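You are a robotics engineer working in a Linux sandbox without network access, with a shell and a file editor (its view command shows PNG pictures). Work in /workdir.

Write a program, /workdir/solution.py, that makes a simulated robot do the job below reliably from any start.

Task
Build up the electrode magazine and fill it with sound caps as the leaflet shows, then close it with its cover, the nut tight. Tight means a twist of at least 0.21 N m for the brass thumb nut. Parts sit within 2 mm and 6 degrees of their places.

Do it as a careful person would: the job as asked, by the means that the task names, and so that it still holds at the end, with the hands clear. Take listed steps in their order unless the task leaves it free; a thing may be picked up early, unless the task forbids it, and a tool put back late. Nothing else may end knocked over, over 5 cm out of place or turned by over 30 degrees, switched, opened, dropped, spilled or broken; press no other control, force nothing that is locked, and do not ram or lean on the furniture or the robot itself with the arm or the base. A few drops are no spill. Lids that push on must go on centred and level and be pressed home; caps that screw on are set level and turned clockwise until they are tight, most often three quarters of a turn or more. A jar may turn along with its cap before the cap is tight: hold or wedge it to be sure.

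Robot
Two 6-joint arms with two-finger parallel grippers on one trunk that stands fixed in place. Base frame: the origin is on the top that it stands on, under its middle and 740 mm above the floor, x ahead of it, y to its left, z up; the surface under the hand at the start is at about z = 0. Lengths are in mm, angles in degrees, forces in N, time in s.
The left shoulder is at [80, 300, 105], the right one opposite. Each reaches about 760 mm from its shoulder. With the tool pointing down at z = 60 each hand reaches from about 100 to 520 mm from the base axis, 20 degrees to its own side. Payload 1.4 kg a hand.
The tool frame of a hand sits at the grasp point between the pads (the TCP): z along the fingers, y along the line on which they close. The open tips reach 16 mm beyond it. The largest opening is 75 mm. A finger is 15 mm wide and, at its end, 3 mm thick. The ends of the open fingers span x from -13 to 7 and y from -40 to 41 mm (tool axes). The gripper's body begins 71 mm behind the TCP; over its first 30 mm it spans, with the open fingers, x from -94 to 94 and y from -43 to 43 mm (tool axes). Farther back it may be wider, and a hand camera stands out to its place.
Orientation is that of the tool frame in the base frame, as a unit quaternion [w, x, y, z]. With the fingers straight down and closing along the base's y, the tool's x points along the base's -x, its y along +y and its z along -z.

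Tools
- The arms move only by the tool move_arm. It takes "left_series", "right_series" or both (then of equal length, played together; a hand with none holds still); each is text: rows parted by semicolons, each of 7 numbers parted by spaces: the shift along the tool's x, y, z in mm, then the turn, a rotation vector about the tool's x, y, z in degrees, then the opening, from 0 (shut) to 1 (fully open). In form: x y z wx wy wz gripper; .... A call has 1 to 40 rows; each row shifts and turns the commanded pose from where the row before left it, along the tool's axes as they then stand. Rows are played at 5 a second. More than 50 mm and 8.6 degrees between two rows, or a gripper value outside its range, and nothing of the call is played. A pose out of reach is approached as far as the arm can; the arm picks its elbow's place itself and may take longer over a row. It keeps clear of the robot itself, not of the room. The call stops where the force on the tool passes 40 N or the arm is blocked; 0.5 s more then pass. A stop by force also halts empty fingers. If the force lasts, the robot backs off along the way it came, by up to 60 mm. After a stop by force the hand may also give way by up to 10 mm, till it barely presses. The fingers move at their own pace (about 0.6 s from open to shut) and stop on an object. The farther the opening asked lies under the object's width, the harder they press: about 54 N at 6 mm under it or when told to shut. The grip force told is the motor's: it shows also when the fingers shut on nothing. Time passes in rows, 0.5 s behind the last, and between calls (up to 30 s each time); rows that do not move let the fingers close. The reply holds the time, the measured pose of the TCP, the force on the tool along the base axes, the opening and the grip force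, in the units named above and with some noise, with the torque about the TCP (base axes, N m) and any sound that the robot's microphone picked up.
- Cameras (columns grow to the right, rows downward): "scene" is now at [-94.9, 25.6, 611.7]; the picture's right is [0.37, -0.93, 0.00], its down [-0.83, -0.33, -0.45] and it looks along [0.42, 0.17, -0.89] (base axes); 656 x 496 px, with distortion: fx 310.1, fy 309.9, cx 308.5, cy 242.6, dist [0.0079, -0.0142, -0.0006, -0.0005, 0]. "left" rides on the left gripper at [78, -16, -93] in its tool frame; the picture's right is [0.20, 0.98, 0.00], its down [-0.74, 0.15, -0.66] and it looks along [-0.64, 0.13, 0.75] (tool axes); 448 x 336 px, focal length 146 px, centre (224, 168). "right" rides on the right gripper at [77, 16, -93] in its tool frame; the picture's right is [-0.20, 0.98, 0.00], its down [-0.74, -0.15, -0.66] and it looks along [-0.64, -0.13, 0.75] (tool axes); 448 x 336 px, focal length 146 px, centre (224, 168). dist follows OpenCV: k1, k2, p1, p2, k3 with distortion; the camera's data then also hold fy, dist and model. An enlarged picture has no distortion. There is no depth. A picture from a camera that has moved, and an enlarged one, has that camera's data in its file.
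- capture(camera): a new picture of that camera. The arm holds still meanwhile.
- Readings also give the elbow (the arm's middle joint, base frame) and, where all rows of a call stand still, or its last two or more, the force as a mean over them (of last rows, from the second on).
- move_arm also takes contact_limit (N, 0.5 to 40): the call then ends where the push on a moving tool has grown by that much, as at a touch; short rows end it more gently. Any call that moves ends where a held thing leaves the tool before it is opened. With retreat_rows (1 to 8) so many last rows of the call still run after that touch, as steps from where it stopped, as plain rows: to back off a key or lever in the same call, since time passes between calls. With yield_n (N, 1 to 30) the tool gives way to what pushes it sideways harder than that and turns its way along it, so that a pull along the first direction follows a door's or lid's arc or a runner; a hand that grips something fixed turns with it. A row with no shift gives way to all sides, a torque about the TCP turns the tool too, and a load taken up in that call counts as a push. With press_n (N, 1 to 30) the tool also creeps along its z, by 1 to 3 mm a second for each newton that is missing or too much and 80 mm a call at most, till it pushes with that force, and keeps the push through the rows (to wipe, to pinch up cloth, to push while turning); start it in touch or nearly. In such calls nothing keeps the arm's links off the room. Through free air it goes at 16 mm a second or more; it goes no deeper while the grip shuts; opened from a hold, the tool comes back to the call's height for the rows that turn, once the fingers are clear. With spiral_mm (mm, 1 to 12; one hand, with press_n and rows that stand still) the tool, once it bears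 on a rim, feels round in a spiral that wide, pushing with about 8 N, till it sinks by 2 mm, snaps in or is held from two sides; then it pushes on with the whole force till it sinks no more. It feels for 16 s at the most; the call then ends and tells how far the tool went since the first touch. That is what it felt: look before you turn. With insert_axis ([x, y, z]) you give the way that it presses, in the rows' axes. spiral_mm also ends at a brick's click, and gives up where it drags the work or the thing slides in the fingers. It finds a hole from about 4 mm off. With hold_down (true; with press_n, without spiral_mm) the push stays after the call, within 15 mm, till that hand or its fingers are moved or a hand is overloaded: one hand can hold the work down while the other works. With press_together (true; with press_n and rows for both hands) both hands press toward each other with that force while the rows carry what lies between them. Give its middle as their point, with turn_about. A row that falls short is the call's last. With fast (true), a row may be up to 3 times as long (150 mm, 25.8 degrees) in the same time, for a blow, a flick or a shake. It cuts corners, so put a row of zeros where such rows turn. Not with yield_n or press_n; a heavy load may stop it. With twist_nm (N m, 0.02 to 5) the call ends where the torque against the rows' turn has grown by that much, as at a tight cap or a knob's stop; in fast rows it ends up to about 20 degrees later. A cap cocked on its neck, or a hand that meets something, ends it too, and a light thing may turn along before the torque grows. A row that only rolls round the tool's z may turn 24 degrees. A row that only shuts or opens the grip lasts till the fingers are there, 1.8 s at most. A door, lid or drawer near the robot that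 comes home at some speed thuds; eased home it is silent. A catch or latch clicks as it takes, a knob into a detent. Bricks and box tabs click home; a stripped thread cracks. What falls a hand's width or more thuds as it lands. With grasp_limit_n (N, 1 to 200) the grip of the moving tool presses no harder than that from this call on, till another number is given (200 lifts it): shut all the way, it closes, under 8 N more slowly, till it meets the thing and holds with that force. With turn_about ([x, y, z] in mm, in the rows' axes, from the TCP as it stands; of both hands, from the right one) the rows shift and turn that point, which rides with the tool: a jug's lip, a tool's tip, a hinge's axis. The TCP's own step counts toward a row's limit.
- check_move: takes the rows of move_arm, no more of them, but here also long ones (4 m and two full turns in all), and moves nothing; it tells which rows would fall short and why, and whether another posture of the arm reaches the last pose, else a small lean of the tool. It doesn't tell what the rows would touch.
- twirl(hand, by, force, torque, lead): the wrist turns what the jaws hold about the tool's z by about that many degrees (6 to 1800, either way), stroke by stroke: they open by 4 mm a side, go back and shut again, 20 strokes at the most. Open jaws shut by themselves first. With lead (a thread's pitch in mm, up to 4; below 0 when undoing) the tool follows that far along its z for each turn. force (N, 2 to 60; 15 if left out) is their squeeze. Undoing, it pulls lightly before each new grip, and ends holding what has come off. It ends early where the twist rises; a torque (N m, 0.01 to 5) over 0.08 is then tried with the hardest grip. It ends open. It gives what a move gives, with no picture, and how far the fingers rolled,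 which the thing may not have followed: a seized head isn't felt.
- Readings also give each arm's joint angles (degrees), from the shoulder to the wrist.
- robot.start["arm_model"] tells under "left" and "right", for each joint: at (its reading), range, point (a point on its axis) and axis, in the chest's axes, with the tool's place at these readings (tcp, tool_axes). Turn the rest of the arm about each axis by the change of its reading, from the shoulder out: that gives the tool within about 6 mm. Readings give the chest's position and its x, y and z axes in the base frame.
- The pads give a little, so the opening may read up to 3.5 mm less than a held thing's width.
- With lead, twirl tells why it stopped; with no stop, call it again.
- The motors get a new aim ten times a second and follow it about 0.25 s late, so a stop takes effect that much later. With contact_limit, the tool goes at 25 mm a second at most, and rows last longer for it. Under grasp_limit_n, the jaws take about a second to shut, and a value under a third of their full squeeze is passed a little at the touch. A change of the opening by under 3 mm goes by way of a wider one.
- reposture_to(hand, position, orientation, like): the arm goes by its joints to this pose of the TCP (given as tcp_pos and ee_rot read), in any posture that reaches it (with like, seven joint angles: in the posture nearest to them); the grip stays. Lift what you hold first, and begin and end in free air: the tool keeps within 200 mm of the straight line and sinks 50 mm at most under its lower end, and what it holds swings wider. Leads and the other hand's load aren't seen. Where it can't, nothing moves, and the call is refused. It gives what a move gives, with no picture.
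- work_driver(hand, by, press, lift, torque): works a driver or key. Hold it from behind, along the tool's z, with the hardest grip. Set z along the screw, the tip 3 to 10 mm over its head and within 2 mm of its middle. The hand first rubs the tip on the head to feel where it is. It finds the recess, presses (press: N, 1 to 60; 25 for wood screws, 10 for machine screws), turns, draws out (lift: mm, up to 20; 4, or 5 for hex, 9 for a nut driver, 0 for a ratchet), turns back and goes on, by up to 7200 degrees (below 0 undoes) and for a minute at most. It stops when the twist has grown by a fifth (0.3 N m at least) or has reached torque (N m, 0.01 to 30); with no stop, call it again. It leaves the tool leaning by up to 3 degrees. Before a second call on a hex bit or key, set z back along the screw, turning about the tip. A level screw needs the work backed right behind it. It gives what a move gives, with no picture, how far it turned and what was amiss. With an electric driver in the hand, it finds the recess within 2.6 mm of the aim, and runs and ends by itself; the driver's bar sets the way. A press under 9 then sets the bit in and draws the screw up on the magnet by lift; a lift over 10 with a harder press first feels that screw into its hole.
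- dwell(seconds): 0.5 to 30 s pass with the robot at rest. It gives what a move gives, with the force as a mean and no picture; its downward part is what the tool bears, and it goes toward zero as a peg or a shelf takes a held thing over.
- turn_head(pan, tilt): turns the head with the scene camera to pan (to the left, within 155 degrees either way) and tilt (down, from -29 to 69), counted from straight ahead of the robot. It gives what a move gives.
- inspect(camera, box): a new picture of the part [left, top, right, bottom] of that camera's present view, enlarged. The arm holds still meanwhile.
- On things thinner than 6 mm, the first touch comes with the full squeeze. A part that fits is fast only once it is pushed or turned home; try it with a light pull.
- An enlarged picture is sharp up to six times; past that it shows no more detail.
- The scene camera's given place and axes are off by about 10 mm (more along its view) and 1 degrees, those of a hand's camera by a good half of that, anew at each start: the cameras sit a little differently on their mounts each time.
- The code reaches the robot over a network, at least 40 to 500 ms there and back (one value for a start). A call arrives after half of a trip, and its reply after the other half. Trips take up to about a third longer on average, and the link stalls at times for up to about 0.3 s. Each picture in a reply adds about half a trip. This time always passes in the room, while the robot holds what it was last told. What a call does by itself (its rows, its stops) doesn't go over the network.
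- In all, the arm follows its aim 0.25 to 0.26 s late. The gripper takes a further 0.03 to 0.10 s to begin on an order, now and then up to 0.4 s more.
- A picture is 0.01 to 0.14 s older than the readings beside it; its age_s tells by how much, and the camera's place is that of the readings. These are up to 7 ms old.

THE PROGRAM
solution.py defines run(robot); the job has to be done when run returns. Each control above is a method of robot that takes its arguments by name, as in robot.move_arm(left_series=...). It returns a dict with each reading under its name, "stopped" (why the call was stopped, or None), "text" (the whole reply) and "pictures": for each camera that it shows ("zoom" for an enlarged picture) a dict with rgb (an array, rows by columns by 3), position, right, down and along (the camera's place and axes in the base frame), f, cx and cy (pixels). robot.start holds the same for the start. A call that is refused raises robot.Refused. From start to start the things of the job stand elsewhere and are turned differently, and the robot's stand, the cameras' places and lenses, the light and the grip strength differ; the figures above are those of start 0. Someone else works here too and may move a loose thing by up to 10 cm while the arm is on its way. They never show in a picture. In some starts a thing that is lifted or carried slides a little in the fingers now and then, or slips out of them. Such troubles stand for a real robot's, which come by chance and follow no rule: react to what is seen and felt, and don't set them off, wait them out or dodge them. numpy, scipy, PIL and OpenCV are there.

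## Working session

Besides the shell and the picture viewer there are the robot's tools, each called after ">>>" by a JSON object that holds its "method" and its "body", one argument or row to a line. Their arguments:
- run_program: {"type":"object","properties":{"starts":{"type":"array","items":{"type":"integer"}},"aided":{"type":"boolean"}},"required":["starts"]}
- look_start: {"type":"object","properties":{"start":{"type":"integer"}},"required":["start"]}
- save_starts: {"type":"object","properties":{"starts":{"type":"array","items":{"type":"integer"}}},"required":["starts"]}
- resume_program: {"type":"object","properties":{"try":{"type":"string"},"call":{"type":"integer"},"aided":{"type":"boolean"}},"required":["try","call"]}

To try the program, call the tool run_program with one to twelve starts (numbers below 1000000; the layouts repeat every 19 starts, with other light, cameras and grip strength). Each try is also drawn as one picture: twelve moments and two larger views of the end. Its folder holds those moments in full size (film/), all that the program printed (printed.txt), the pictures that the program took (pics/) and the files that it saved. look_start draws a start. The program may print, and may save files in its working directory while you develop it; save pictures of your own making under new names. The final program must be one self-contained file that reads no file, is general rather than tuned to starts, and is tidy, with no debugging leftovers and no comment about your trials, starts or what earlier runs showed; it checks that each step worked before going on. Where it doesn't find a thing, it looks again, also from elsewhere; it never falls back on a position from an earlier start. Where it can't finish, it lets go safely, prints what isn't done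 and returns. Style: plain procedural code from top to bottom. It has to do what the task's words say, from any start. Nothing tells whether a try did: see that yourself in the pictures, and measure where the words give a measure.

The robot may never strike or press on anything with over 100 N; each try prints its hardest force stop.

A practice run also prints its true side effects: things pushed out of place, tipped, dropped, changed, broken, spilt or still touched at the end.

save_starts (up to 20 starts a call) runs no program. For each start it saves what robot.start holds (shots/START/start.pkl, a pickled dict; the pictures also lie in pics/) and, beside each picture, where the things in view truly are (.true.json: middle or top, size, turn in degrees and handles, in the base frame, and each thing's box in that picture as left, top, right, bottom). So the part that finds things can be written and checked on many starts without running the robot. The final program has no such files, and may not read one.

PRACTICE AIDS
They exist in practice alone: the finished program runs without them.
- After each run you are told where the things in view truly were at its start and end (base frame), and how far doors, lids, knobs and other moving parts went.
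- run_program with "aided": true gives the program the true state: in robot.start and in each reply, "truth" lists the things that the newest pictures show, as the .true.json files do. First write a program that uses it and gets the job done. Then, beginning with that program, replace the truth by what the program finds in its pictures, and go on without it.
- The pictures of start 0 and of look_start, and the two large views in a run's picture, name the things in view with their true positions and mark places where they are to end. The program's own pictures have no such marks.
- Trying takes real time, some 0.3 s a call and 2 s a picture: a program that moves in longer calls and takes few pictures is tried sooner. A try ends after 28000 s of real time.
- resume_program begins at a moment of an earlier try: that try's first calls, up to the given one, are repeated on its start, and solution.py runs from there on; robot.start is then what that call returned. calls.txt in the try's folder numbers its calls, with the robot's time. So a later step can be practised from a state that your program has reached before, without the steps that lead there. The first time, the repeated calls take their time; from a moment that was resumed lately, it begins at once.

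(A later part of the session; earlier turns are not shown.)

```bash
cd /workdir; cat src/p3_vision.py src/p4_filter.py
```

```text
# ---------------------------------------------------------------------------------------------
# Fitting outlines to pictures. Poses here are those of a thing in the camera's frame.
# ---------------------------------------------------------------------------------------------

def make_view(picture, camera):
    """A picture with its lens, its told pose and a field of its edges' directions."""
    axes = np.stack([picture["right"], picture["down"], picture["along"]], 1)
    told = shift(*picture["position"])
    told[:3, :3] = Rotation.from_matrix(axes).as_matrix()
    image = cv2.GaussianBlur(np.asarray(picture["rgb"], np.float32), (0, 0), 0.9)
    across, down = (cv2.Sobel(image, -1, *order, scale=1 / 8) for order in ((1, 0), (0, 1)))
    xx, yy, xy = (cv2.GaussianBlur((a * b).sum(2), (0, 0), 0.8)
                  for a, b in ((across, across), (down, down), (across, down)))
    grain = float(np.percentile(xx + yy, 35))
    field = np.dstack([xx - yy, 2 * xy]) / (cv2.dilate(xx + yy, np.ones((3, 3))) + 6 * grain + 4)[..., None]
    return SimpleNamespace(camera=camera, told=told, image=image, field=field, grain=np.sqrt(grain),
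                           focal=picture["f"], centre=np.array([picture["cx"], picture["cy"]]),
                           clear=np.ones(image.shape[:2], np.uint8), blurred={})


def pixels(view, points):
    return view.centre + view.focal * points[..., :2] / np.maximum(points[..., 2:], 1.0)


def sample(image, spots):
    """Values of an image at pixel positions of any shape; 0 outside of it."""
    flat = spots.reshape(-1, 2).astype(np.float32)
    padded = np.pad(flat, ((0, -len(flat) % 1000), (0, 0))).reshape(-1, 1000, 2)
    values = cv2.remap(image, padded, None, cv2.INTER_LINEAR).reshape((-1,) + image.shape[2:])
    return values[:len(flat)].reshape(spots.shape[:-1] + image.shape[2:])


def hide(view, points, margin=3):
    """Rule out the part of the picture that the hull of these points covers."""
    hull = cv2.convexHull(np.clip(pixels(view, points), -9000, 9000).astype(np.int32))
    cv2.fillConvexPoly(view.clear, hull, 0)
    cv2.polylines(view.clear, [hull], True, 0, 2 * margin)
    view.blurred = {}


def projected(view, rows, pose):
    """Pixel positions of outline rows and the unit normals that point to their left."""
    spots = pixels(view, place(pose, rows[:, :3]))
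    ahead = pixels(view, place(pose, rows[:, :3] + 0.1 * rows[:, 3:6])) - spots
    return spots, ahead[..., ::-1] * [1, -1] / (length(ahead)[..., None] + 1e-9)


def visible_rows(view, outline, pose):
    rows = outline(np.linalg.inv(pose)[:3, 3])
    spots, _ = projected(view, rows, pose)
    inside = np.all((spots > 4) & (spots < np.array(view.clear.shape[::-1]) - 5), 1)
    return rows[inside & (sample(view.clear, spots) > 0)]


def doubled(normals):
    """Unit vectors with their angles doubled, which makes opposite directions alike."""
    return np.stack([normals[..., 0] ** 2 - normals[..., 1] ** 2, 2 * normals[..., 0] * normals[..., 1]], -1)


def edge_support(view, field, rows, pose):
    """How well the picture's edges run along each row of an outline, up to 1, for one or many poses."""
    spots, normals = projected(view, rows, pose)
    return (sample(field, spots) * doubled(normals)).sum(-1)


def nearest_edges(view, spots, normals, bright, reach):
    """Offset along each normal to the best edge within reach, and that edge's steepness."""
    offsets = np.arange(-reach - 1, reach + 1.01, 0.5)
    line = spots[:, None] + offsets[:, None] * normals[:, None]
    along = normals[:, None, ::-1] * [1.5, -1.5]
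    colours = sum(sample(view.image, line + side * along) for side in (-1, 0, 1)) / 3
    rise = colours[:, 2:] - colours[:, :-2]
    peak = colours.max(2)
    steep = np.where(bright[:, None] == 0, length(rise), bright[:, None] * (peak[:, 2:] - peak[:, :-2]))
    offsets = offsets[1:-1]
    crest = (steep[:, 1:-1] >= steep[:, :-2]) & (steep[:, 1:-1] > steep[:, 2:])
    worth = np.minimum(steep, 8 * view.grain + 0.3 * steep) / (1 + 2 * (offsets / reach) ** 2)
    best = np.argmax(worth[:, 1:-1] * crest, 1) + 1
    before, top, after = (steep[np.arange(len(spots)), best + k] for k in (-1, 0, 1))
    fine = 0.25 * (before - after) / np.minimum(before - 2 * top + after, -1e-6)
    return offsets[best] + np.clip(fine, -0.5, 0.5), top * crest.any(1)


def refine(view, outline, pose, prior, spread, reach):
    """Pull an outline onto the nearby edges, held by a prior pose with the covariance spread."""
    stiffness = np.linalg.inv(spread)
    for reach in np.maximum(reach * np.array([1, 0.7, 0.45, 0.25, 0]), 2.0):
        rows = visible_rows(view, outline, pose)
        if len(rows) < 10:
            return None
        spots, normals = projected(view, rows, pose)
        offsets, steep = nearest_edges(view, spots, normals, rows[:, 6], reach)
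        edges = spots + offsets[:, None] * normals
        trust = np.clip(steep / (3 * view.grain + 1) - 0.5, 0, 1) * min(1.0, 40 / len(rows))
        for _ in range(3):
            points = place(pose, rows[:, :3])
            misses = ((edges - pixels(view, points)) * normals).sum(1)
            scale = view.focal / points[:, 2]
            pull = scale[:, None] * np.column_stack([normals, -(normals * points[:, :2]).sum(1) / points[:, 2]])
            pull = pull @ pose[:3, :3]
            slopes = np.hstack([pull, np.cross(rows[:, :3], pull)])
            noise = 0.3 ** 2 + (0.12 * scale) ** 2
            weights = trust / noise / (1 + misses ** 2 / (noise + (0.2 * reach) ** 2)) ** 2
            firmness = stiffness + slopes.T @ (weights[:, None] * slopes)
            pose = pose @ nudge(np.linalg.solve(firmness, slopes.T @ (weights * misses)
                                                - stiffness @ step_between(prior, pose)))
    step = step_between(prior, pose)
    support = edge_support(view, view.field, rows, pose) * (steep > 0) / (1 + (misses ** 2 / (noise + 0.9)) ** 2)
    return SimpleNamespace(pose=pose, prior=prior, spread=np.linalg.inv(firmness), count=len(rows),
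                           support=support.mean(), surprise=step @ stiffness @ step)


def search(view, outline, priors, tries=3000, keep=3):
    """The best fits of an outline near any of the priors: each a pose, its covariance and a bonus."""
    random = np.random.default_rng(0)
    starts = []
    for prior, spread, bonus in priors:
        rows = visible_rows(view, outline, prior)
        if len(rows) < 10:
            continue
        rows = rows[np.linspace(0, len(rows) - 1, min(len(rows), 70)).astype(int)]
        root = np.linalg.cholesky(spread)
        steps = np.vstack([np.zeros(6), random.normal(0, 1.3, (tries, 6))])
        scatter = pixels(view, place(prior @ nudge(steps[:50] @ root.T), rows[:, :3])).std(0).mean()
        for share in (1, 0.15):
            blur = int(np.clip(scatter * np.sqrt(share * 25 / tries), 1, 8))
            if blur not in view.blurred:
                view.blurred[blur] = cv2.GaussianBlur(view.field * view.clear[..., None], (0, 0), blur)
            poses = prior @ nudge(steps @ root.T)
            scores = edge_support(view, view.blurred[blur], rows, poses).mean(1) * np.exp(-0.008 * (steps ** 2).sum(1))
            best = np.argsort(-scores)
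            if share == 1:
                steps = np.repeat(steps[best[:tries // 100]], 50, 0)
                steps[np.arange(len(steps)) % 50 > 0] += random.normal(0, 0.2, (len(steps) // 50 * 49, 6))
        taken = []
        for index in best[:200]:
            spots = pixels(view, place(poses[index], rows[:, :3]))
            if len(taken) < keep and all(length(spots - other).mean() > 4 * blur + 2 for other in taken):
                taken.append(spots)
                starts.append((scores[index] * blur ** 0.7 + bonus, bonus, poses[index], prior, spread, 3.0 * blur + 2))
    fits = []
    for _, bonus, *start in sorted(starts, key=lambda start: -start[0])[:2 * keep]:
        fit = refine(view, outline, *start)
        if fit:
            fit.worth = fit.support + bonus - 0.004 * fit.surprise
            fits.append(fit)
    return sorted(fits, key=lambda fit: -fit.worth)


# ---------------------------------------------------------------------------------------------
# What is truly where: a Kalman filter over the errors of arms and cameras and the fixed places
# ---------------------------------------------------------------------------------------------

MOUNT = {"left": nudge([77.4, -16, -93.5, *DEG * np.array([-34.35, -27.94, 74.68])]),
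         "right": nudge([77.4, 16, -93.5, *DEG * np.array([-29.5, -36.22, 96.82])])}
BACKLASH = DEG * np.array([0.12, 0.06, 0.02, 0.07, 0.11, 0.08])
POSE_UNITS = np.array([1, 1, 1, DEG, DEG, DEG])
ARM_ERRORS = {"base": POSE_UNITS * [15, 15, 10, 0.9, 0.9, 2], "zero": DEG * np.array([0.1, 1.8, 1.8, 3, 2, 1.8]),
              "sag": DEG * np.array([0.01, 0.06, 0.1, 0.3, 0.4, 0.01]),
              "wobble": DEG * np.array([0.08, 0.08, 0.1, 0.15, 0.12, 0.12]),
              "mount": POSE_UNITS * [3.5, 3.5, 3.5, 0.5, 0.5, 0.5]}
ERRORS = {"scene": POSE_UNITS * [8, 8, 14, 1, 1, 1], "head": POSE_UNITS * [0.7, 0.7, 0.7, 0.1, 0.1, 0.1],
          "view": POSE_UNITS * [0.1, 0.1, 0.1, 0.04, 0.04, 0.04], "housing": np.ones(6), "carrier": np.ones(6),
          **{(hand, name): sigmas for hand in SIDE for name, sigmas in ARM_ERRORS.items()}}
SLOT = {name: slice(6 * index, 6 * index + 6) for index, name in enumerate(ERRORS)}


def forget(job, name, kept=0.0, spread=None):
    """Let one block of the filter fade back toward not being known."""
    slot = SLOT[name]
    job.errors[slot] *= kept
    job.doubt[slot] *= kept
    job.doubt[:, slot] *= kept
    job.doubt[slot, slot] += (1 - kept ** 2) * (np.diag(ERRORS[name] ** 2) if spread is None else spread)


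def anchor(job, name):
    """Take a fixed thing's present pose as exact, so that all else is learnt relative to it."""
    slot = SLOT[name]
    job.doubt -= job.doubt[:, slot] @ np.linalg.solve(job.doubt[slot, slot] + 1e-10 * np.eye(6), job.doubt[slot])


def base_error(hand, errors):
    return shift(*SHOULDER[hand]) @ nudge(errors[SLOT[hand, "base"]]) @ shift(*-SHOULDER[hand])


def joint_errors(hand, errors, torques, play):
    return (errors[SLOT[hand, "zero"]] + errors[SLOT[hand, "sag"]] * torques + errors[SLOT[hand, "wobble"]]
            - BACKLASH * play)


def true_tool(hand, errors, q, torques, play):
    return base_error(hand, errors) @ forward(hand, q + joint_errors(hand, errors, torques, play))


def tool_pose(job, hand):
    arm = job.arms[hand]
    return true_tool(hand, job.errors, arm.q, gravity_torques(hand, arm.q), arm.play)


def rough_joints(job, hand, poses):
    """Joint readings for one or many true tool poses, good to a few millimetres."""
    q = inverse(hand, np.linalg.inv(base_error(hand, job.errors)) @ poses)
    return q - joint_errors(hand, job.errors, np.array([0, 9, 5.5, 0.7, 0, 0]), 0)


def exact_joints(job, hand, pose):
    """Joint readings at which the tool truly has this pose, coming from where the arm is."""
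    arm = job.arms[hand]
    q = inverse(hand, np.linalg.inv(base_error(hand, job.errors)) @ pose)
    q = q - joint_errors(hand, job.errors, gravity_torques(hand, q), 0)
    return q + BACKLASH * np.clip((q - arm.q + BACKLASH * arm.play) / 1e-3, -1, 1)


def camera_mount(job, hand):
    return MOUNT[hand] @ nudge(job.errors[SLOT[hand, "mount"]])


def camera_pose(view, errors):
    if view.camera == "scene":
        pose = view.told @ nudge(errors[SLOT["scene"]] + errors[SLOT["head"]])
    else:
        pose = (true_tool(view.camera, errors, view.q, view.torques, view.play) @ MOUNT[view.camera]
                @ nudge(errors[SLOT[view.camera, "mount"]]))
    return pose @ nudge(errors[SLOT["view"]])


def camera_slopes(job, view):
    """How the camera's pose changes with each error of the filter."""
    names = ["scene", "head"] if view.camera == "scene" else [(view.camera, name) for name in ARM_ERRORS]
    pose = camera_pose(view, job.errors)
    slopes = np.zeros((6, len(job.errors)))
    for name in names + ["view"]:
        for index in range(SLOT[name].start, SLOT[name].stop):
            errors = job.errors.copy()
            errors[index] += 1e-5
            slopes[:, index] = step_between(pose, camera_pose(view, errors)) / 1e-5
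    return slopes


def adjoint(pose):
    """Turns a small step in the frame of pose into the same step in the frame outside."""
    rotation = pose[:3, :3]
    return np.block([[rotation, np.cross(pose[:3, 3], rotation.T).T], [np.zeros((3, 3)), rotation]])


def spread_about(pose, pivot, sigmas):
    """Covariance in the frame of pose, from sigmas in mm and degrees along the axes of pivot."""
    change = adjoint(np.linalg.inv(pose) @ pivot)
    return change @ np.diag((POSE_UNITS * sigmas) ** 2) @ change.T


def correct(job, slopes, spread, fit):
    """Take a fit into the filter. Its prior had the covariance spread, with these slopes."""
    gain = job.doubt @ slopes.T @ np.linalg.inv(spread)
    job.errors += gain @ step_between(fit.prior, fit.pose)
    job.doubt -= gain @ (spread - fit.spread) @ gain.T
    job.doubt = (job.doubt + job.doubt.T) / 2
    for name in job.fixed:
        job.fixed[name] = job.fixed[name] @ nudge(job.errors[SLOT[name]])
        job.errors[SLOT[name]] = 0


def find(job, view, kind, guesses, least=0.5, accept=None, outline=None, tries=3000):
    """Find a thing near one of the guesses, each a true pose and its covariance, and learn from it.

    Returns the fit, with the thing's true pose as found, or None. A thing that the filter keeps
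    itself is looked for at its kept pose, and has no guesses.
    """
    to_camera = np.linalg.inv(camera_pose(view, job.errors))
    through_camera = camera_slopes(job, view)
    options = []
    for pose, spread, *bonus in guesses or [(job.fixed[kind], np.diag(1e-4 * POSE_UNITS ** 2))]:
        slopes = -adjoint(np.linalg.inv(to_camera @ pose)) @ through_camera
        if not guesses:
            slopes[:, SLOT[kind]] = np.eye(6)
        options.append((to_camera @ pose, slopes @ job.doubt @ slopes.T + spread, sum(bonus), slopes))
    outline = outline or (lambda eye: outline_of(kind, eye))
    for fit in search(view, outline, [option[:3] for option in options], tries):
        if fit.support >= least and fit.surprise < 40 and (accept is None or accept(fit)):
            _, spread, _, slopes = next(option for option in options if option[0] is fit.prior)
            correct(job, slopes, spread, fit)
            fit.found = camera_pose(view, job.errors) @ fit.pose
            return fit
    return None


def find_fingers(job, hand):
    """Learn how a hand's camera sits from the outline of its open fingers."""
    outline = open_fingers_outline(job.arms[hand].opening)
    view = snap(job, hand, place(tool_pose(job, hand), outline[:, :3]), 10)
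    prior = np.linalg.inv(camera_mount(job, hand))
    slopes = np.zeros((6, len(job.errors)))
    slopes[:, SLOT[hand, "mount"]] = -adjoint(np.linalg.inv(prior))
    spread = slopes @ job.doubt @ slopes.T + np.diag((POSE_UNITS * [0.2, 0.2, 0.2, 0.4, 0.4, 0.4]) ** 2)
    fits = search(view, lambda eye: outline, [(prior, spread, 0)])
    if not fits or fits[0].support < 0.6:
        return False
    correct(job, slopes, spread, fits[0])
    return True


def snap(job, camera, points, margin=6, most=6.0):
    """An enlarged picture that just holds these true points."""
    forget(job, "view")
    lens = job.lenses[camera]
    pose = (job.head @ nudge(job.errors[SLOT["scene"]]) if camera == "scene"
            else tool_pose(job, camera) @ camera_mount(job, camera))
    spots = np.clip(pixels(lens, place(np.linalg.inv(pose), points)), 0, lens.size)
    low, high = spots.min(0) - margin, spots.max(0) + margin
    half = lens.size * np.clip(((high - low) / lens.size).max(), 1 / most, 1) / 2
    middle = np.clip((low + high) / 2, half, lens.size - half)
    box = np.round([*middle - half, *middle + half]).astype(int).tolist()
    view = make_view(job.robot.inspect(camera=camera, box=box)["pictures"]["zoom"], camera)
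    if camera != "scene":
        arm = job.arms[camera]
        q = inverse(camera, shift(*-arm.camera_bias) @ view.told @ np.linalg.inv(MOUNT[camera]))
        if np.abs(q - arm.q).max() < 3 * DEG:
            note_joints(arm, q)
        view.q, view.torques, view.play = arm.q, gravity_torques(camera, arm.q), arm.play
    return view


def hide_gripper(job, view):
    to_camera = np.linalg.inv(camera_mount(job, view.camera))
    hide(view, place(to_camera, BODY_HULL))
    for hull in FINGER_HULLS:
        for side in (-1, 1):
            hide(view, place(to_camera, finger_points(hull, job.arms[view.camera].opening, side)))
```

```bash
cd /workdir; cat src/p5_motion.py src/p6_room.py src/p7_survey.py
```

```text
# ---------------------------------------------------------------------------------------------
# Moving the soft arms. Friction makes each joint stop short of its command, so the commands
# lead the wanted angles by an amount that is learnt for each joint and direction.
# ---------------------------------------------------------------------------------------------

FULL_OPENING = 75.0
JOINT_LEVERS = np.array([400, 400, 350, 240, 170, 90])
JOINT_STIFFNESS = np.array([80, 80, 80, 10, 10, 10])
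MASS = {"copper": 0.03, "silver": 0.03, "red": 0.01, "nut": 0.08, "cover": 0.07, "carrier": 0.19}


def note_joints(arm, q):
    arm.play = np.clip(arm.play + (q - arm.q) / BACKLASH, -1, 1)
    arm.q = q


def note(job, reply):
    """Keep the readings of a reply."""
    for hand, arm in job.arms.items():
        note_joints(arm, read_joints(reply, hand))
        arm.opening, arm.posture = reply[hand + "_opening"], reply[hand + "_joint angles"]
        arm.twist = -forward(hand, arm.q)[:3, 2] @ reply[hand + "_torque"]
    return reply


def friction_lead(hand, arm, q, way):
    """How far the commands must lead the joints that move this way; 0 rests a joint."""
    torque = gravity_torques(hand, q)[1]
    band = np.array([0.33, 0.5 + 0.085 * abs(torque), 1.0, 1.3, 1.15, 0.7])
    usual = DEG * (way * band + [0, -0.025 * torque, -0.2, -0.05, 0, 0])
    if arm.part is not None:
        usual -= gravity_torques(hand, q, [(5, FLANGE_TO_TCP + [0, 0, 15], MASS[arm.part.kind])]) / JOINT_STIFFNESS
    return usual + ((1 + way) * arm.extra_lead[0] + (1 - way) * arm.extra_lead[1]) / 2


def resync(job, hand):
    """Put the robot's commanded pose back on the arm: stops move it, and it drifts over many rows."""
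    arm = job.arms[hand]
    arm.command = np.clip(arm.q, *JOINT_RANGE)
    pose = forward(hand, arm.command)
    x, y, z, w = Rotation.from_matrix(pose[:3, :3]).as_quat().tolist()
    try:
        note(job, job.robot.reposture_to(hand=hand, position=pose[:3, 3].tolist(), orientation=[w, x, y, z],
                                         like=list(arm.posture)))
        arm.lost = False
    except job.robot.Refused:
        arm.command, arm.lost = arm.q, True


def rows_along(hand, commands, grip, stride):
    """Rows of move_arm that lead through these joint commands, at most stride mm each."""
    dense = np.vstack([np.linspace(a, b, 12, endpoint=False) for a, b in zip(commands, commands[1:])] + [commands[-1]])
    poses = forward(hand, dense)
    steps = step_between(poses[:-1], poses[1:])
    sizes = np.maximum(length(steps[:, :3]) / stride, length(steps[:, 3:]) / (min(8, 0.8 * stride) * DEG))
    travel = np.append(0, np.cumsum(sizes + 1e-9))
    marks = np.linspace(0, travel[-1], int(np.ceil(travel[-1])) + 1)
    poses = forward(hand, np.column_stack([np.interp(marks, travel, joint) for joint in dense.T]))
    return [" ".join(f"{value:.4f}" for value in (*step / POSE_UNITS, grip))
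            for step in step_between(poses[:-1], poses[1:])]


def follow(job, hand, path, opening=None, stride=45.0, rest=1, learn=False, **limits):
    """Move through a list of joint readings. Returns False if the robot stopped the move."""
    arm = job.arms[hand]
    if arm.lost:
        resync(job, hand)
    if opening is not None:
        arm.grip = float(np.clip(opening / FULL_OPENING, 0, 1))
    commands, reached, way, travel = [arm.command], arm.q, np.zeros(6), 0.0
    for q in path:
        distances = np.abs(q - reached) * JOINT_LEVERS
        q = np.where(distances > 0.35, q, reached)
        way = np.where(q == reached, way, np.sign(q - reached))
        lead = friction_lead(hand, arm, q, way)
        commands += [np.clip(reached + lead, *JOINT_RANGE), np.clip(q + lead, *JOINT_RANGE)]
        reached, travel = q, travel + distances.max()
    rows = rows_along(hand, commands[:2], arm.grip, 45.0) + rows_along(hand, commands[1:], arm.grip, stride) if path else []
    rows += [f"0 0 0 0 0 0 {arm.grip:.4f}"] * rest
    for first in range(0, len(rows), 40):
        reply = note(job, job.robot.move_arm(**{hand + "_series": ";".join(rows[first:first + 40])}, **limits))
        if reply["stopped"] or "out of reach" in reply["text"]:
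            arm.lost = True
            return False
    forget(job, (hand, "wobble"), 0.95 * np.exp(-travel / 200))
    arm.command = commands[-1]
    arm.lost |= np.abs(arm.command - arm.q).max() > 8 * DEG
    if len(path) > 1:
        arm.play = np.where(way == 0, arm.play, way)
    if learn:
        short = np.clip(reached - arm.q, -0.6 * DEG, 0.6 * DEG)
        arm.extra_lead = np.clip(arm.extra_lead + 0.4 * short * [way > 0, way < 0], -0.9 * DEG, 0.9 * DEG)
    return True


def is_allowed(job, hand, path, opening=None):
    """Whether the robot would go through these joint readings without meeting itself."""
    arm = job.arms[hand]
    if arm.lost:
        resync(job, hand)
    q = np.vstack([np.linspace(a, b, 40 // len(path), endpoint=False) for a, b in zip([arm.command] + path, path)] + [path[-1]])
    steps = step_between(forward(hand, q[:-1]), forward(hand, q[1:])) / POSE_UNITS
    grip = arm.grip if opening is None else opening / FULL_OPENING
    rows = [" ".join(f"{value:.3f}" for value in (*step, grip)) for step in steps]
    return "fall short" not in job.robot.check_move(**{hand + "_series": ";".join(rows)})["text"]


def small_turns(job, hand, point, target):
    """Turns of the shoulder and two wrist joints that bring a point of the tool to a target."""
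    arm = job.arms[hand]
    torques, q, play = gravity_torques(hand, arm.q), arm.q.copy(), arm.play.copy()
    play[1] = 1
    for _ in range(3):
        trials = q + 1e-4 * np.vstack([np.zeros(6), np.eye(6)[[1, 3, 4]]])
        spots = place(true_tool(hand, job.errors, trials, torques, play), [point])[:, 0]
        slopes = (spots[1:] - spots[0]).T / 1e-4
        q[[1, 3, 4]] += np.linalg.solve(slopes.T @ slopes + 15 ** 2 * np.eye(3), slopes.T @ (target - spots[0]))
    return q - arm.q, length(slopes[:2].T)


def aim(job, hand, point, target, tolerance, tries=4):
    """Turn the wrist until lowering the shoulder alone would carry a point of the tool to a target.

    The wrist stops far more evenly than the heavy joints do, if it always comes from the same side.
    Returns the miss that there was before.
    """
    arm, before = job.arms[hand], None
    for _ in range(tries):
        turns, levers = small_turns(job, hand, point, target)
        misses = np.abs(turns[[3, 4]]) * levers[1:]
        before = before or length(misses)
        if not tolerance < length(misses) < 7:
            break
        moving = np.zeros(6)
        moving[[3, 4]] = misses > 0.6 * tolerance
        goal = arm.q + moving * (turns + BACKLASH * (1 - arm.play))
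        back = goal - 0.9 * DEG * moving
        if np.any(back < arm.q - 0.3 * DEG):
            follow(job, hand, [np.where(back < arm.q - 0.3 * DEG, np.minimum(back, arm.q - 0.8 * DEG), arm.q)], rest=0)
        if not follow(job, hand, [np.where(moving > 0, goal, arm.q)], rest=3, learn=True):
            break
    return before


def lower(job, hand, point, height, tolerance=1.0):
    """Bring a point of the tool down to a height by the shoulder alone; returns how far above it stays."""
    arm, extra = job.arms[hand], 0.0
    for attempt in range(4):
        spot = place(tool_pose(job, hand), [point])[0]
        if spot[2] < height + tolerance or attempt == 3:
            return spot[2] - height
        turn_by = (spot[2] - height + extra) / (length((spot - SHOULDER[hand])[:2]) - LINKS[1, 0])
        follow(job, hand, [arm.q + (turn_by + BACKLASH[1] * (1 - arm.play[1])) * np.eye(6)[1]], stride=5.0)
        extra += 1.0


def new_arm(start, hand):
    q = read_joints(start, hand)
    bias = start["pictures"][hand]["position"] - (forward(hand, q) @ MOUNT[hand])[:3, 3]
    return SimpleNamespace(q=q, command=q, lost=True, play=np.zeros(6), extra_lead=np.zeros((2, 6)), grip=1.0,
                           opening=start[hand + "_opening"], posture=start[hand + "_joint angles"], twist=0.0,
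                           camera_bias=bias, known=False, parked=False, part=None, seen=None, looks=0, taken_at=None)


def new_job(robot):
    pictures = robot.start["pictures"]
    lenses = {camera: SimpleNamespace(focal=picture["f"], centre=np.array([picture["cx"], picture["cy"]]),
                                      size=np.array(picture["rgb"].shape[1::-1], float))
              for camera, picture in pictures.items()}
    sigmas = np.concatenate(list(ERRORS.values()))
    return SimpleNamespace(robot=robot, lenses=lenses, arms={hand: new_arm(robot.start, hand) for hand in SIDE},
                           errors=np.zeros(len(sigmas)), doubt=np.diag(sigmas ** 2), fixed={},
                           pan=None, wides={}, ground=np.zeros(MAP_POINTS.shape[:2]), loose=[], seated=[],
                           failed_grasps=[], empty_spots=[], tight=False)


# ---------------------------------------------------------------------------------------------
# The room: a map of heights, and balls that stand for the arm
# ---------------------------------------------------------------------------------------------

MAP_STEP, MAP_CORNER = 2.0, np.array([-240.0, -800.0])
MAP_POINTS = np.dstack([*(np.mgrid[:580, :800] * MAP_STEP + MAP_CORNER[:, None, None]), np.zeros((580, 800))])
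TALL, TRAY_FLOOR, TRAY_RIM = 280.0, 4.0, 9.0
STEPS = {"copper": [(8, 22)], "silver": [(8, 22)], "red": [(9.5, 22)], "burnt": [(9, 22)], "nut": [(16, 18)],
         "cover": [(74, 3), (16, 16)], "carrier": [(71.5, 8), (18, 25)]}
FINGER_BALLS = np.array([(x, 2 * (z < -25) + radius, z, radius)
                         for z, radius, count in ((14.5, 1.5, 3), (10, 2, 4), (4, 2.6, 5), (-3, 3.2, 5), (-11, 4, 5),
                                                  (-21, 6, 5), (-34, 9, 4), (-50, 12, 4))
                         for x in np.linspace(-19 + 0.95 * z + 1.4 * radius, 7 - radius, count)])
BODY_BALLS = [(x, y, -86, 25) for x in (-72, -44, -16) for y in (-36, 0, 36)] + [(-44, 0, -135, 42), (20, 0, -120, 18),
                                                                                  (50, 0, -112, 14)]
FOLDED = DEG * np.array([0, -14, 102, 82, 0, 0])
PARKED = DEG * np.array([138, 24, 68, 76, 0, 0])


def cells(points):
    index = np.round((points[..., :2] - MAP_CORNER) / MAP_STEP).astype(int)
    return tuple(np.moveaxis(np.clip(index, 0, np.array(MAP_POINTS.shape[:2]) - 1), -1, 0))


def patch(points, radius=0.0):
    """Mask of the map's cells within a radius of the hull of some points."""
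    mask = np.zeros(MAP_POINTS.shape[:2], np.uint8)
    around = np.asarray(points, float)[:, None, :2] + circle(radius + 0.01, 0, 24)[:, :2]
    corners = (around.reshape(-1, 2) - MAP_CORNER)[:, ::-1] / MAP_STEP
    cv2.fillConvexPoly(mask, cv2.convexHull(np.round(8 * corners).astype(np.int32)), 1, shift=3)
    return mask > 0


def distance_to(mask):
    return MAP_STEP * np.minimum(cv2.distanceTransform((~mask).astype(np.uint8), cv2.DIST_L2, 5), 1e4)


def is_lying(pose):
    return lean(pose) > 40 * DEG


def middle(thing):
    return place(thing.pose, [STEPS[thing.kind][-1][1] / 2 * UP])[0]


def solids(job, without=None):
    """Everything known but the arms' links and the top's far side, as points, radius and height."""
    housing = job.fixed["housing"]
    shapes = [(place(housing, PLATE_CORNERS), 1, 13), ([housing[:3, 3]], 77, DISH_RIM),
              ([housing[:3, 3]], 6, SPINDLE_TOP), ([(0, 0)], 62, 22), ([(0, 0), (-45, 0)], 44, 700)]
    for shoulder in SHOULDER.values():
        shapes += [(shoulder + [(x, y, 0) for x in (-36, 36) for y in (-100, 100)], 4, 9), ([shoulder], 52, 150)]
    for thing in job.loose + job.seated:
        if thing is not without and is_lying(thing.pose):
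            shapes.append((place(thing.pose, [5 * UP, 16 * UP]), 9.5, 22))
        elif thing is not without:
            shapes += [([thing.pose[:3, 3]], radius, round(thing.pose[2, 3] + top)) for radius, top in STEPS[thing.kind]]
    return shapes


def map_room(job, without=None):
    """For each of a few heights, the distance on the map to anything that is as high."""
    heights = job.ground.copy()
    for points, radius, height in solids(job, without):
        mask = patch(points, radius)
        heights[mask] = np.maximum(heights[mask], height)
    job.room = {level: distance_to(heights >= level) for level in np.unique(heights) if level > 0}


def hand_balls(hand, opening):
    """Centres and radii of balls that cover the hand, in the tool's frame."""
    fingers = [np.column_stack([finger_points(FINGER_BALLS[:, :3], opening, side), FINGER_BALLS[:, 3]])
               for side in (-1, 1)]
    return np.vstack([*fingers, BODY_BALLS, [*MOUNT[hand][:3, 3] + [3, 0, -3], 16]])


def link_balls(hand, q):
    """Centres of balls of about 48 mm radius that cover the upper arm, the forearm and the wrist."""
    joints = np.stack([frame[..., :3, 3] for frame in link_frames(hand, q)[1:5]], -2)
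    shares = np.linspace(0, 3, 16)[:, None] - np.arange(4)
    return np.maximum(1 - np.abs(shares), 0) @ joints


def clearance(job, centres, radii, steep=0.0):
    """The least gap between each set of balls and the things in the room. Gaps above them count 1 + steep times."""
    where, gaps = cells(centres), []
    for level, distances in job.room.items():
        above = np.maximum(centres[..., 2] - level, 0)
        gaps.append(np.hypot(distances[where], above + steep * np.maximum(above - radii, 0)))
    return (np.min(gaps, 0) - radii).min(-1)


def own_gap(hand, q, centres, radii):
    """The least gap between each set of balls and the room that the robot keeps round this arm's upper part."""
    upper = place(np.linalg.inv(link_frames(hand, q)[1]), centres)
    from_upper = np.hypot(length(upper[..., :2]), np.maximum(np.abs(upper[..., 2] - 132) - 132, 0)) - 46
    from_base = np.hypot(length((centres - SHOULDER[hand])[..., :2]), np.maximum(centres[..., 2] - 55, 0)) - 66
    return (np.minimum(from_upper, from_base) - radii).min(-1)


def ground_gap(job, centres, radii):
    return (centres[..., 2] - radii - job.floor[cells(centres)]).min(-1)


# ---------------------------------------------------------------------------------------------
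# Surveying the work top with the head camera
# ---------------------------------------------------------------------------------------------

TILE = 290.0
TILE_ROWS = [(pan, np.array([(x, y, 0.0) for y in rows for x in (70, 360, 650)]))
             for pan, rows in ((35, (580, 290, 0)), (-35, (-290, -580)))]
HUES = {"red": (3.2, 1.15), "copper": (1.72, 1.75), "nut": (1.26, 1.95), "silver": (1.03, 1.0)}


def face(job, point):
    """Turn the head to the side of a point; returns a whole picture that it took from there."""
    pan = TILE_ROWS[int(point[1] < -TILE / 2)][0]
    if pan != job.pan:
        job.robot.turn_head(pan=pan, tilt=55)
        forget(job, "head")
    if pan not in job.wides:
        box = [0, 0, *job.lenses["scene"].size.astype(int).tolist()]
        job.wides[pan] = make_view(job.robot.inspect(camera="scene", box=box)["pictures"]["zoom"], "scene")
    job.pan, job.head = pan, job.wides[pan].told
    return job.wides[pan]


def close_up(job, camera, points):
    if camera != "scene":
        return look(job, camera, points)
    face(job, np.mean(points, 0))
    return snap(job, camera, points)


def from_above(job, view, points):
    return sample(view.image, pixels(view, place(np.linalg.inv(camera_pose(view, job.errors)), points)))


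def at_height(eye, points, height):
    """Where the rays from eye through points pass a height."""
    return eye + (points - eye) * (height - eye[2]) / (points[..., 2:] - eye[2])


def colour_at(view, pose, points):
    return np.median(sample(view.image, pixels(view, place(pose, points))), 0)


def on_the_top(pose, across, about):
    """Covariance of a thing that stands flat: so many mm across the top, so many degrees about z."""
    return spread_about(pose, shift(*pose[:3, 3]), [across, across, 0.2, 0.05, 0.05, about])


def guess_housing(job, view):
    """Pose, up to quarter turns, of the dark square plate with its bright dish."""
    bright = from_above(job, view, MAP_POINTS + 8 * UP).max(2)
    dark = np.clip(2.2 - 3 * bright / np.median(bright[170:420, 250:550]), 0, 1) * (bright > 0)
    around = np.dstack([*np.mgrid[-60:61, -60:61] * MAP_STEP, np.zeros((121, 121))])
    guesses = []
    for yaw in DEG * np.arange(0, 90, 7.5):
        square = np.abs(place(turn(2, -yaw), around)).max(2)
        corners, dish, border = (part / part.sum() for part in (
            (square < 88) & (length(around) > 92), length(around) < 55, np.abs(square - 107) < 8))
        scores = cv2.filter2D(dark, -1, corners - dish - border)
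        guesses.append((scores.max(), yaw, MAP_POINTS.reshape(-1, 3)[scores.argmax()]))
    _, yaw, centre = max(guesses, key=lambda guess: guess[0])
    return shift(*centre) @ turn(2, yaw)


def find_housing(job, wide):
    """Find the housing, or check the head camera against it once it is known."""
    def labelled(fit):
        red, green, blue = colour_at(view, fit.pose, segment((82, -50, 8), (82, 50, 8), 30)[:, :3])
        return min(red, green) > 1.4 * blue + 10

    guess = job.fixed["housing"] if job.fixed else guess_housing(job, wide)
    view = snap(job, "scene", place(guess, PLATE_CORNERS * 1.25))
    if job.fixed:
        return find(job, view, "housing", None, 0.4, labelled)
    for quarter in range(4):
        job.fixed["housing"] = guess @ turn(2, quarter * np.pi / 2)
        forget(job, "housing", spread=np.diag((POSE_UNITS * [25, 25, 0.01, 0.01, 0.01, 4]) ** 2))
        if find(job, view, "housing", None, 0.5, labelled, tries=12000):
            return
    job.fixed.clear()


def robot_shadow(job, eye):
    """Mask of the map's cells that the robot hides from eye."""
    mask = patch([(0, 0), (-400, 260), (-400, -260)], 30) | patch([(0, 0)], 62)
    for hand, arm in job.arms.items():
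        mask |= patch(SHOULDER[hand] + [(x, y, 0) for x in (-36, 36) for y in (-100, 100)], 8)
        hand_centres = place(tool_pose(job, hand), hand_balls(hand, arm.opening)[[0, 34, 35, 69, 70, 72, 79, -1], :3])
        for centre in np.vstack([link_balls(hand, arm.q), hand_centres]):
            ball = centre + 50 * np.vstack([circle(1, 0, 8)[:, :3], UP, -UP])
            mask |= patch(at_height(eye, np.minimum(ball, [np.inf, np.inf, eye[2] - 90]), 0))
    return mask


def largest_part(mask):
    labels, _ = ndimage.label(mask)
    return mask & (labels == np.argmax(np.append(0, np.bincount(labels.ravel())[1:])))


def opened(mask, radius):
    return distance_to(distance_to(~mask) > radius) <= radius


def map_ground(job, top, known, hidden):
    """From the top's picture: the tray, and all that is not plain top, which is taken to be tall."""
    job.top_colour = np.median(top[170:420, 200:600].reshape(-1, 3), 0)
    ratio = cv2.GaussianBlur(top / job.top_colour, (0, 0), 0.8)
    bright = ratio.mean(2) + 1e-6
    tint = ratio / bright[..., None] - 1
    plain = (length(tint) < 0.09) & (np.abs(bright - 0.9) < 0.4) & (np.hypot(*np.gradient(bright)) < 0.028 * bright)
    blue = largest_part(opened((tint[..., 2] - tint[..., 0] > 0.45) & patch([(350, 0)], 620) & ~known, 8))
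    job.floor, tray = np.zeros(plain.shape), np.zeros(plain.shape, bool)
    if blue.sum() > 2500:
        tray = patch(cv2.boxPoints(cv2.minAreaRect(MAP_POINTS[blue][:, :2].astype(np.float32))))
        job.floor[tray] = TRAY_FLOOR
    job.plain = largest_part(opened(plain, 7))
    free = job.plain | (distance_to(tray | known | hidden) < 8)
    tall = opened(~free, 26) | (~ndimage.binary_fill_holes(free) & opened(~free, 10)) | (hidden & (job.ground == TALL))
    job.ground = np.where(tall, TALL, TRAY_RIM * (tray & (distance_to(~tray) < 7)))


def round_places(top, count):
    """Centres of the best circles of the carrier's and the cover's size in the top's picture."""
    view = make_view(dict(rgb=top, position=UP, right=[1, 0, 0], down=[0, 1, 0], along=UP, f=1, cx=0, cy=0), None)
    x, y = np.mgrid[-42:43, -42:43] * MAP_STEP + 1e-6
    ring = np.exp(-(np.hypot(x, y) - 73.5) ** 2 / 8) / (x ** 2 + y ** 2)
    scores = sum(cv2.filter2D(view.field[..., k], -1, ring * part) for k, part in enumerate((y ** 2 - x ** 2, 2 * x * y)))
    peaks = (scores == ndimage.maximum_filter(scores, 31)) & (scores > 0.35 * (ring * (x ** 2 + y ** 2)).sum())
    return MAP_POINTS[peaks][np.argsort(-scores[peaks])[:count]]


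def ring_colours(view, pose):
    return np.array([colour_at(view, pose, circle(11.2, centre, 12)[:, :3]) for centre in RING_CENTRES])


def find_carrier(job, view, centre, doubt):
    """The carrier lying flat near a place, turned so that its x axis points at the red ring."""
    def coloured(fit):
        colours = ring_colours(view, fit.pose)
        redness = np.log((colours[:, 0] + 5) / (colours[:, 2] + 5))
        fit.red = np.argmax(redness)
        blue = np.roll(redness, -fit.red) < np.median(redness) - 0.3
        return np.sum(blue != (np.array(RING_KINDS) == "silver")) <= 1

    poses = [shift(*centre) @ turn(2, yaw) for yaw in RING_ANGLES[1] * np.arange(3) / 3]
    fit = find(job, view, "carrier", [(pose, on_the_top(pose, doubt, 4)) for pose in poses], 0.4, coloured)
    return fit and fit.found @ turn(2, RING_ANGLES[fit.red])


def new_thing(job, view, kind, pose, support):
    """A loose part. It is less sure where a hand has already looked for it in vain."""
    misses = sum(length((spot - pose[:3, 3])[:2]) < 14 for spot, missed in job.empty_spots if missed == kind)
    return SimpleNamespace(kind=kind, pose=pose, support=support - 0.15 * misses, misses=misses, ring=None, relays=0,
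                           eye=camera_pose(view, job.errors)[:3, 3])


def find_discs(job, top, camera):
    """The carrier and the cover, as far as they lie on the top."""
    things = []
    for centre in round_places(top, 5):
        if length(centre - job.fixed["housing"][:3, 3]) < 120:
            continue
        colour = np.median(top[patch([centre], 45)], 0) / np.median(top[patch([centre], 110) & ~patch([centre], 80)], 0)
        kind = "carrier" if colour.mean() < 0.6 else "cover"
        if kind in [thing.kind for thing in things + job.seated]:
            continue
        view = close_up(job, camera, circle(95, centre, 12)[:, :3])
        if kind == "carrier":
            pose = find_carrier(job, view, centre, 7)
        else:
            fit = find(job, view, kind, [(shift(*centre), on_the_top(shift(*centre), 5, 0.01))], 0.5)
            pose = fit and fit.found
        if pose is not None:
            things.append(new_thing(job, view, kind, pose, 1.0))
    return things


def resting_poses(job, kind, eye, point, doubt=3.0):
    """The ways in which a small part seen at a point may rest, with covariances: upright first."""
    floor = job.floor[cells(point)]
    upright = shift(*at_height(eye, point, floor + 11) - 11 * UP)
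    guesses = [(upright, on_the_top(upright, doubt, 0.01))]
    for yaw in DEG * np.arange(0, 360 * (kind in RING_KINDS), 30):
        centre = shift(*at_height(eye, point, floor + 8.5)) @ turn(2, yaw)
        pose = centre @ turn(1, np.pi / 2) @ shift(z=-11)
        guesses.append((pose, spread_about(pose, centre, [doubt, doubt, 1, 0.01, 7, 10])))
    return guesses


def kind_by_colour(job, view, pose):
    """What the colour tells of a small part that has this pose before the camera."""
    inside = np.vstack([circle(4.5, height * UP, 8)[:, :3] for height in (5, 8, 11, 14, 17)])
    colours = sample(view.image, pixels(view, place(pose, inside))) + 4
    colour = np.median(colours[np.argsort(colours[:, 2] / colours[:, 0])[:16]], 0)
    kind = min(HUES, key=lambda kind: length(np.log(colour[:2] / colour[1:] / HUES[kind])))
    dark = np.median(colours[:, 1]) < (0.5 if view.camera == "scene" else 0.3) * job.top_colour[1]
    return "burnt" if dark and colour[0] < 1.35 * colour[1] else kind


def find_resting(job, view, kind, eye, point, least, doubt=3.0):
    """Fit a small part that was seen from eye at a point. It is upright unless lying fits far better."""
    guesses = resting_poses(job, kind, eye, point, doubt)
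    guesses = [guesses[0] + (0.1,)] + [guess + (0.0,) for guess in guesses[1:]]
    return find(job, view, kind, guesses, least, lambda fit: kind_by_colour(job, view, fit.pose) == kind,
                tries=int(100 * doubt))


def likely_spots(job, view, centre):
    """Rows of a score and a point near centre where the edges look like a small part's outline."""
    camera = camera_pose(view, job.errors)
    to_camera = np.linalg.inv(camera)
    box = pixels(view, place(to_camera, circle(125, centre + 11 * UP, 16)[:, :3]))
    low, high = np.maximum(box.min(0), 0).astype(int), np.maximum(box.max(0), 0).astype(int)
    field = view.field[low[1]:high[1], low[0]:high[0]]
    if field.size < 2000:
        return np.zeros((0, 4))
    field, scores = cv2.GaussianBlur(field, (0, 0), 0.7), []
    for kind, count in (("copper", 7), ("silver", 1), ("nut", 1)):
        for pose, _ in resting_poses(job, kind, camera[:3, 3], centre + 11 * UP)[:count]:
            rows = outline_of(kind, place(np.linalg.inv(pose), [camera[:3, 3]])[0])
            spots, normals = projected(view, rows, to_camera @ pose)
            spots = np.round(spots - pixels(view, place(to_camera, [centre + 11 * UP]))).astype(int)
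            half = np.abs(spots).max()
            kernel = np.zeros((2 * half + 1, 2 * half + 1, 2), np.float32)
            np.add.at(kernel, tuple(half + spots.T[::-1]), doubled(normals) / len(rows))
            scores.append(sum(cv2.filter2D(field[..., k], -1, kernel[..., k], borderType=0) for k in (0, 1)))
    scores = np.max(scores, 0)
    down, across = np.nonzero((scores == ndimage.maximum_filter(scores, 15)) & (scores > 0.25))
    rays = np.column_stack([(np.column_stack([across, down]) + low - view.centre) / view.focal, np.ones(len(down))])
    points = at_height(camera[:3, 3], place(camera, rays), 11)
    return np.column_stack([scores[down, across], points])[np.abs(points - centre)[:, :2].max(1) < TILE / 4 + 4]


def wanted(job, kind):
    """How many parts of a kind are still to be put in."""
    return (*RING_KINDS, "carrier", "cover", "nut").count(kind) - [thing.kind for thing in job.seated].count(kind)


def find_small_parts(job, tiles):
    def taken(point):
        return any(length((point - middle(thing))[:2]) < STEPS[thing.kind][0][0] + 5 for thing in things)

    spots = [(*spot, view) for centre, view in tiles for corner in circle(TILE / 8 ** 0.5, centre, 4)[:, :3]
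             if job.searchable[patch([corner], TILE / 3)].any() for spot in likely_spots(job, view, corner)]
    things, closer_looks = [], 0
    for score, *point, view in sorted(spots, key=lambda spot: -spot[0]):
        point, camera = np.array(point), camera_pose(view, job.errors)
        kind = kind_by_colour(job, view, np.linalg.inv(camera) @ shift(*point - 11 * UP))
        missing = sum(thing.kind == kind and thing.support > 0.5 for thing in things) < wanted(job, kind)
        if not job.searchable[cells(point)] or taken(point) or (score < 0.4 and not missing):
            continue
        forget(job, "view")
        fit = find_resting(job, view, kind, camera[:3, 3], point, 0.2)
        if fit and fit.support < 0.55 and missing and closer_looks < 25:
            closer_looks += 1
            fit = find_resting(job, close_up(job, view.camera, [point]), kind, camera[:3, 3], point, 0.2)
        thing = fit and new_thing(job, view, kind, fit.found, fit.support)
        if thing and not taken(middle(thing)):
            things.append(thing)
    things.sort(key=lambda thing: -thing.support)
    return [thing for index, thing in enumerate(things) if thing.support + 0.15 * thing.misses > 0.45
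            or sum(other.kind == thing.kind for other in things[:index]) < wanted(job, thing.kind)]


def top_picture(job, tiles):
    """The work top as if seen from straight above, pieced together from views of its tiles."""
    top = np.zeros(MAP_POINTS.shape, np.float32)
    nearest = np.argmin([length(MAP_POINTS - centre) for centre, _ in tiles], 0)
    for index, (_, view) in enumerate(tiles):
        top[nearest == index] = from_above(job, view, MAP_POINTS[nearest == index])
    return top


def survey(job):
    """Map the work top and find the loose parts. Returns False if the housing is not found."""
    first, job.wides, tiles = not job.fixed, {}, []
    for _, row in TILE_ROWS:
        find_housing(job, face(job, row[0]))
        tiles += [(centre, snap(job, "scene", circle(TILE * 0.83, centre, 4)[:, :3], 0)) for centre in row]
    if not job.fixed:
        return False
    if first:
        anchor(job, "housing")
    forget(job, "head")
    top = top_picture(job, tiles)
    job.loose = find_discs(job, top, "scene")
    known = patch(place(job.fixed["housing"], PLATE_CORNERS), 2)
    for thing in job.loose:
        known |= patch([thing.pose[:3, 3]], 76)
    shadows = [robot_shadow(job, wide.told[:3, 3]) for wide in job.wides.values()]
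    hidden = np.where(MAP_POINTS[..., 1] > -TILE / 2, *shadows)
    map_ground(job, top, known, hidden)
    reachable = (distance_to(job.plain | (job.floor > 0)) < 28) & ~known
    job.searchable = reachable & (distance_to(~hidden) < 8)
    job.loose += find_small_parts(job, tiles)
    job.searchable = reachable | hidden
    for thing in job.loose:
        job.ground[patch([middle(thing)], 30) & (job.ground == TALL) & (thing.support > 0.6)] = 0
    return True
```

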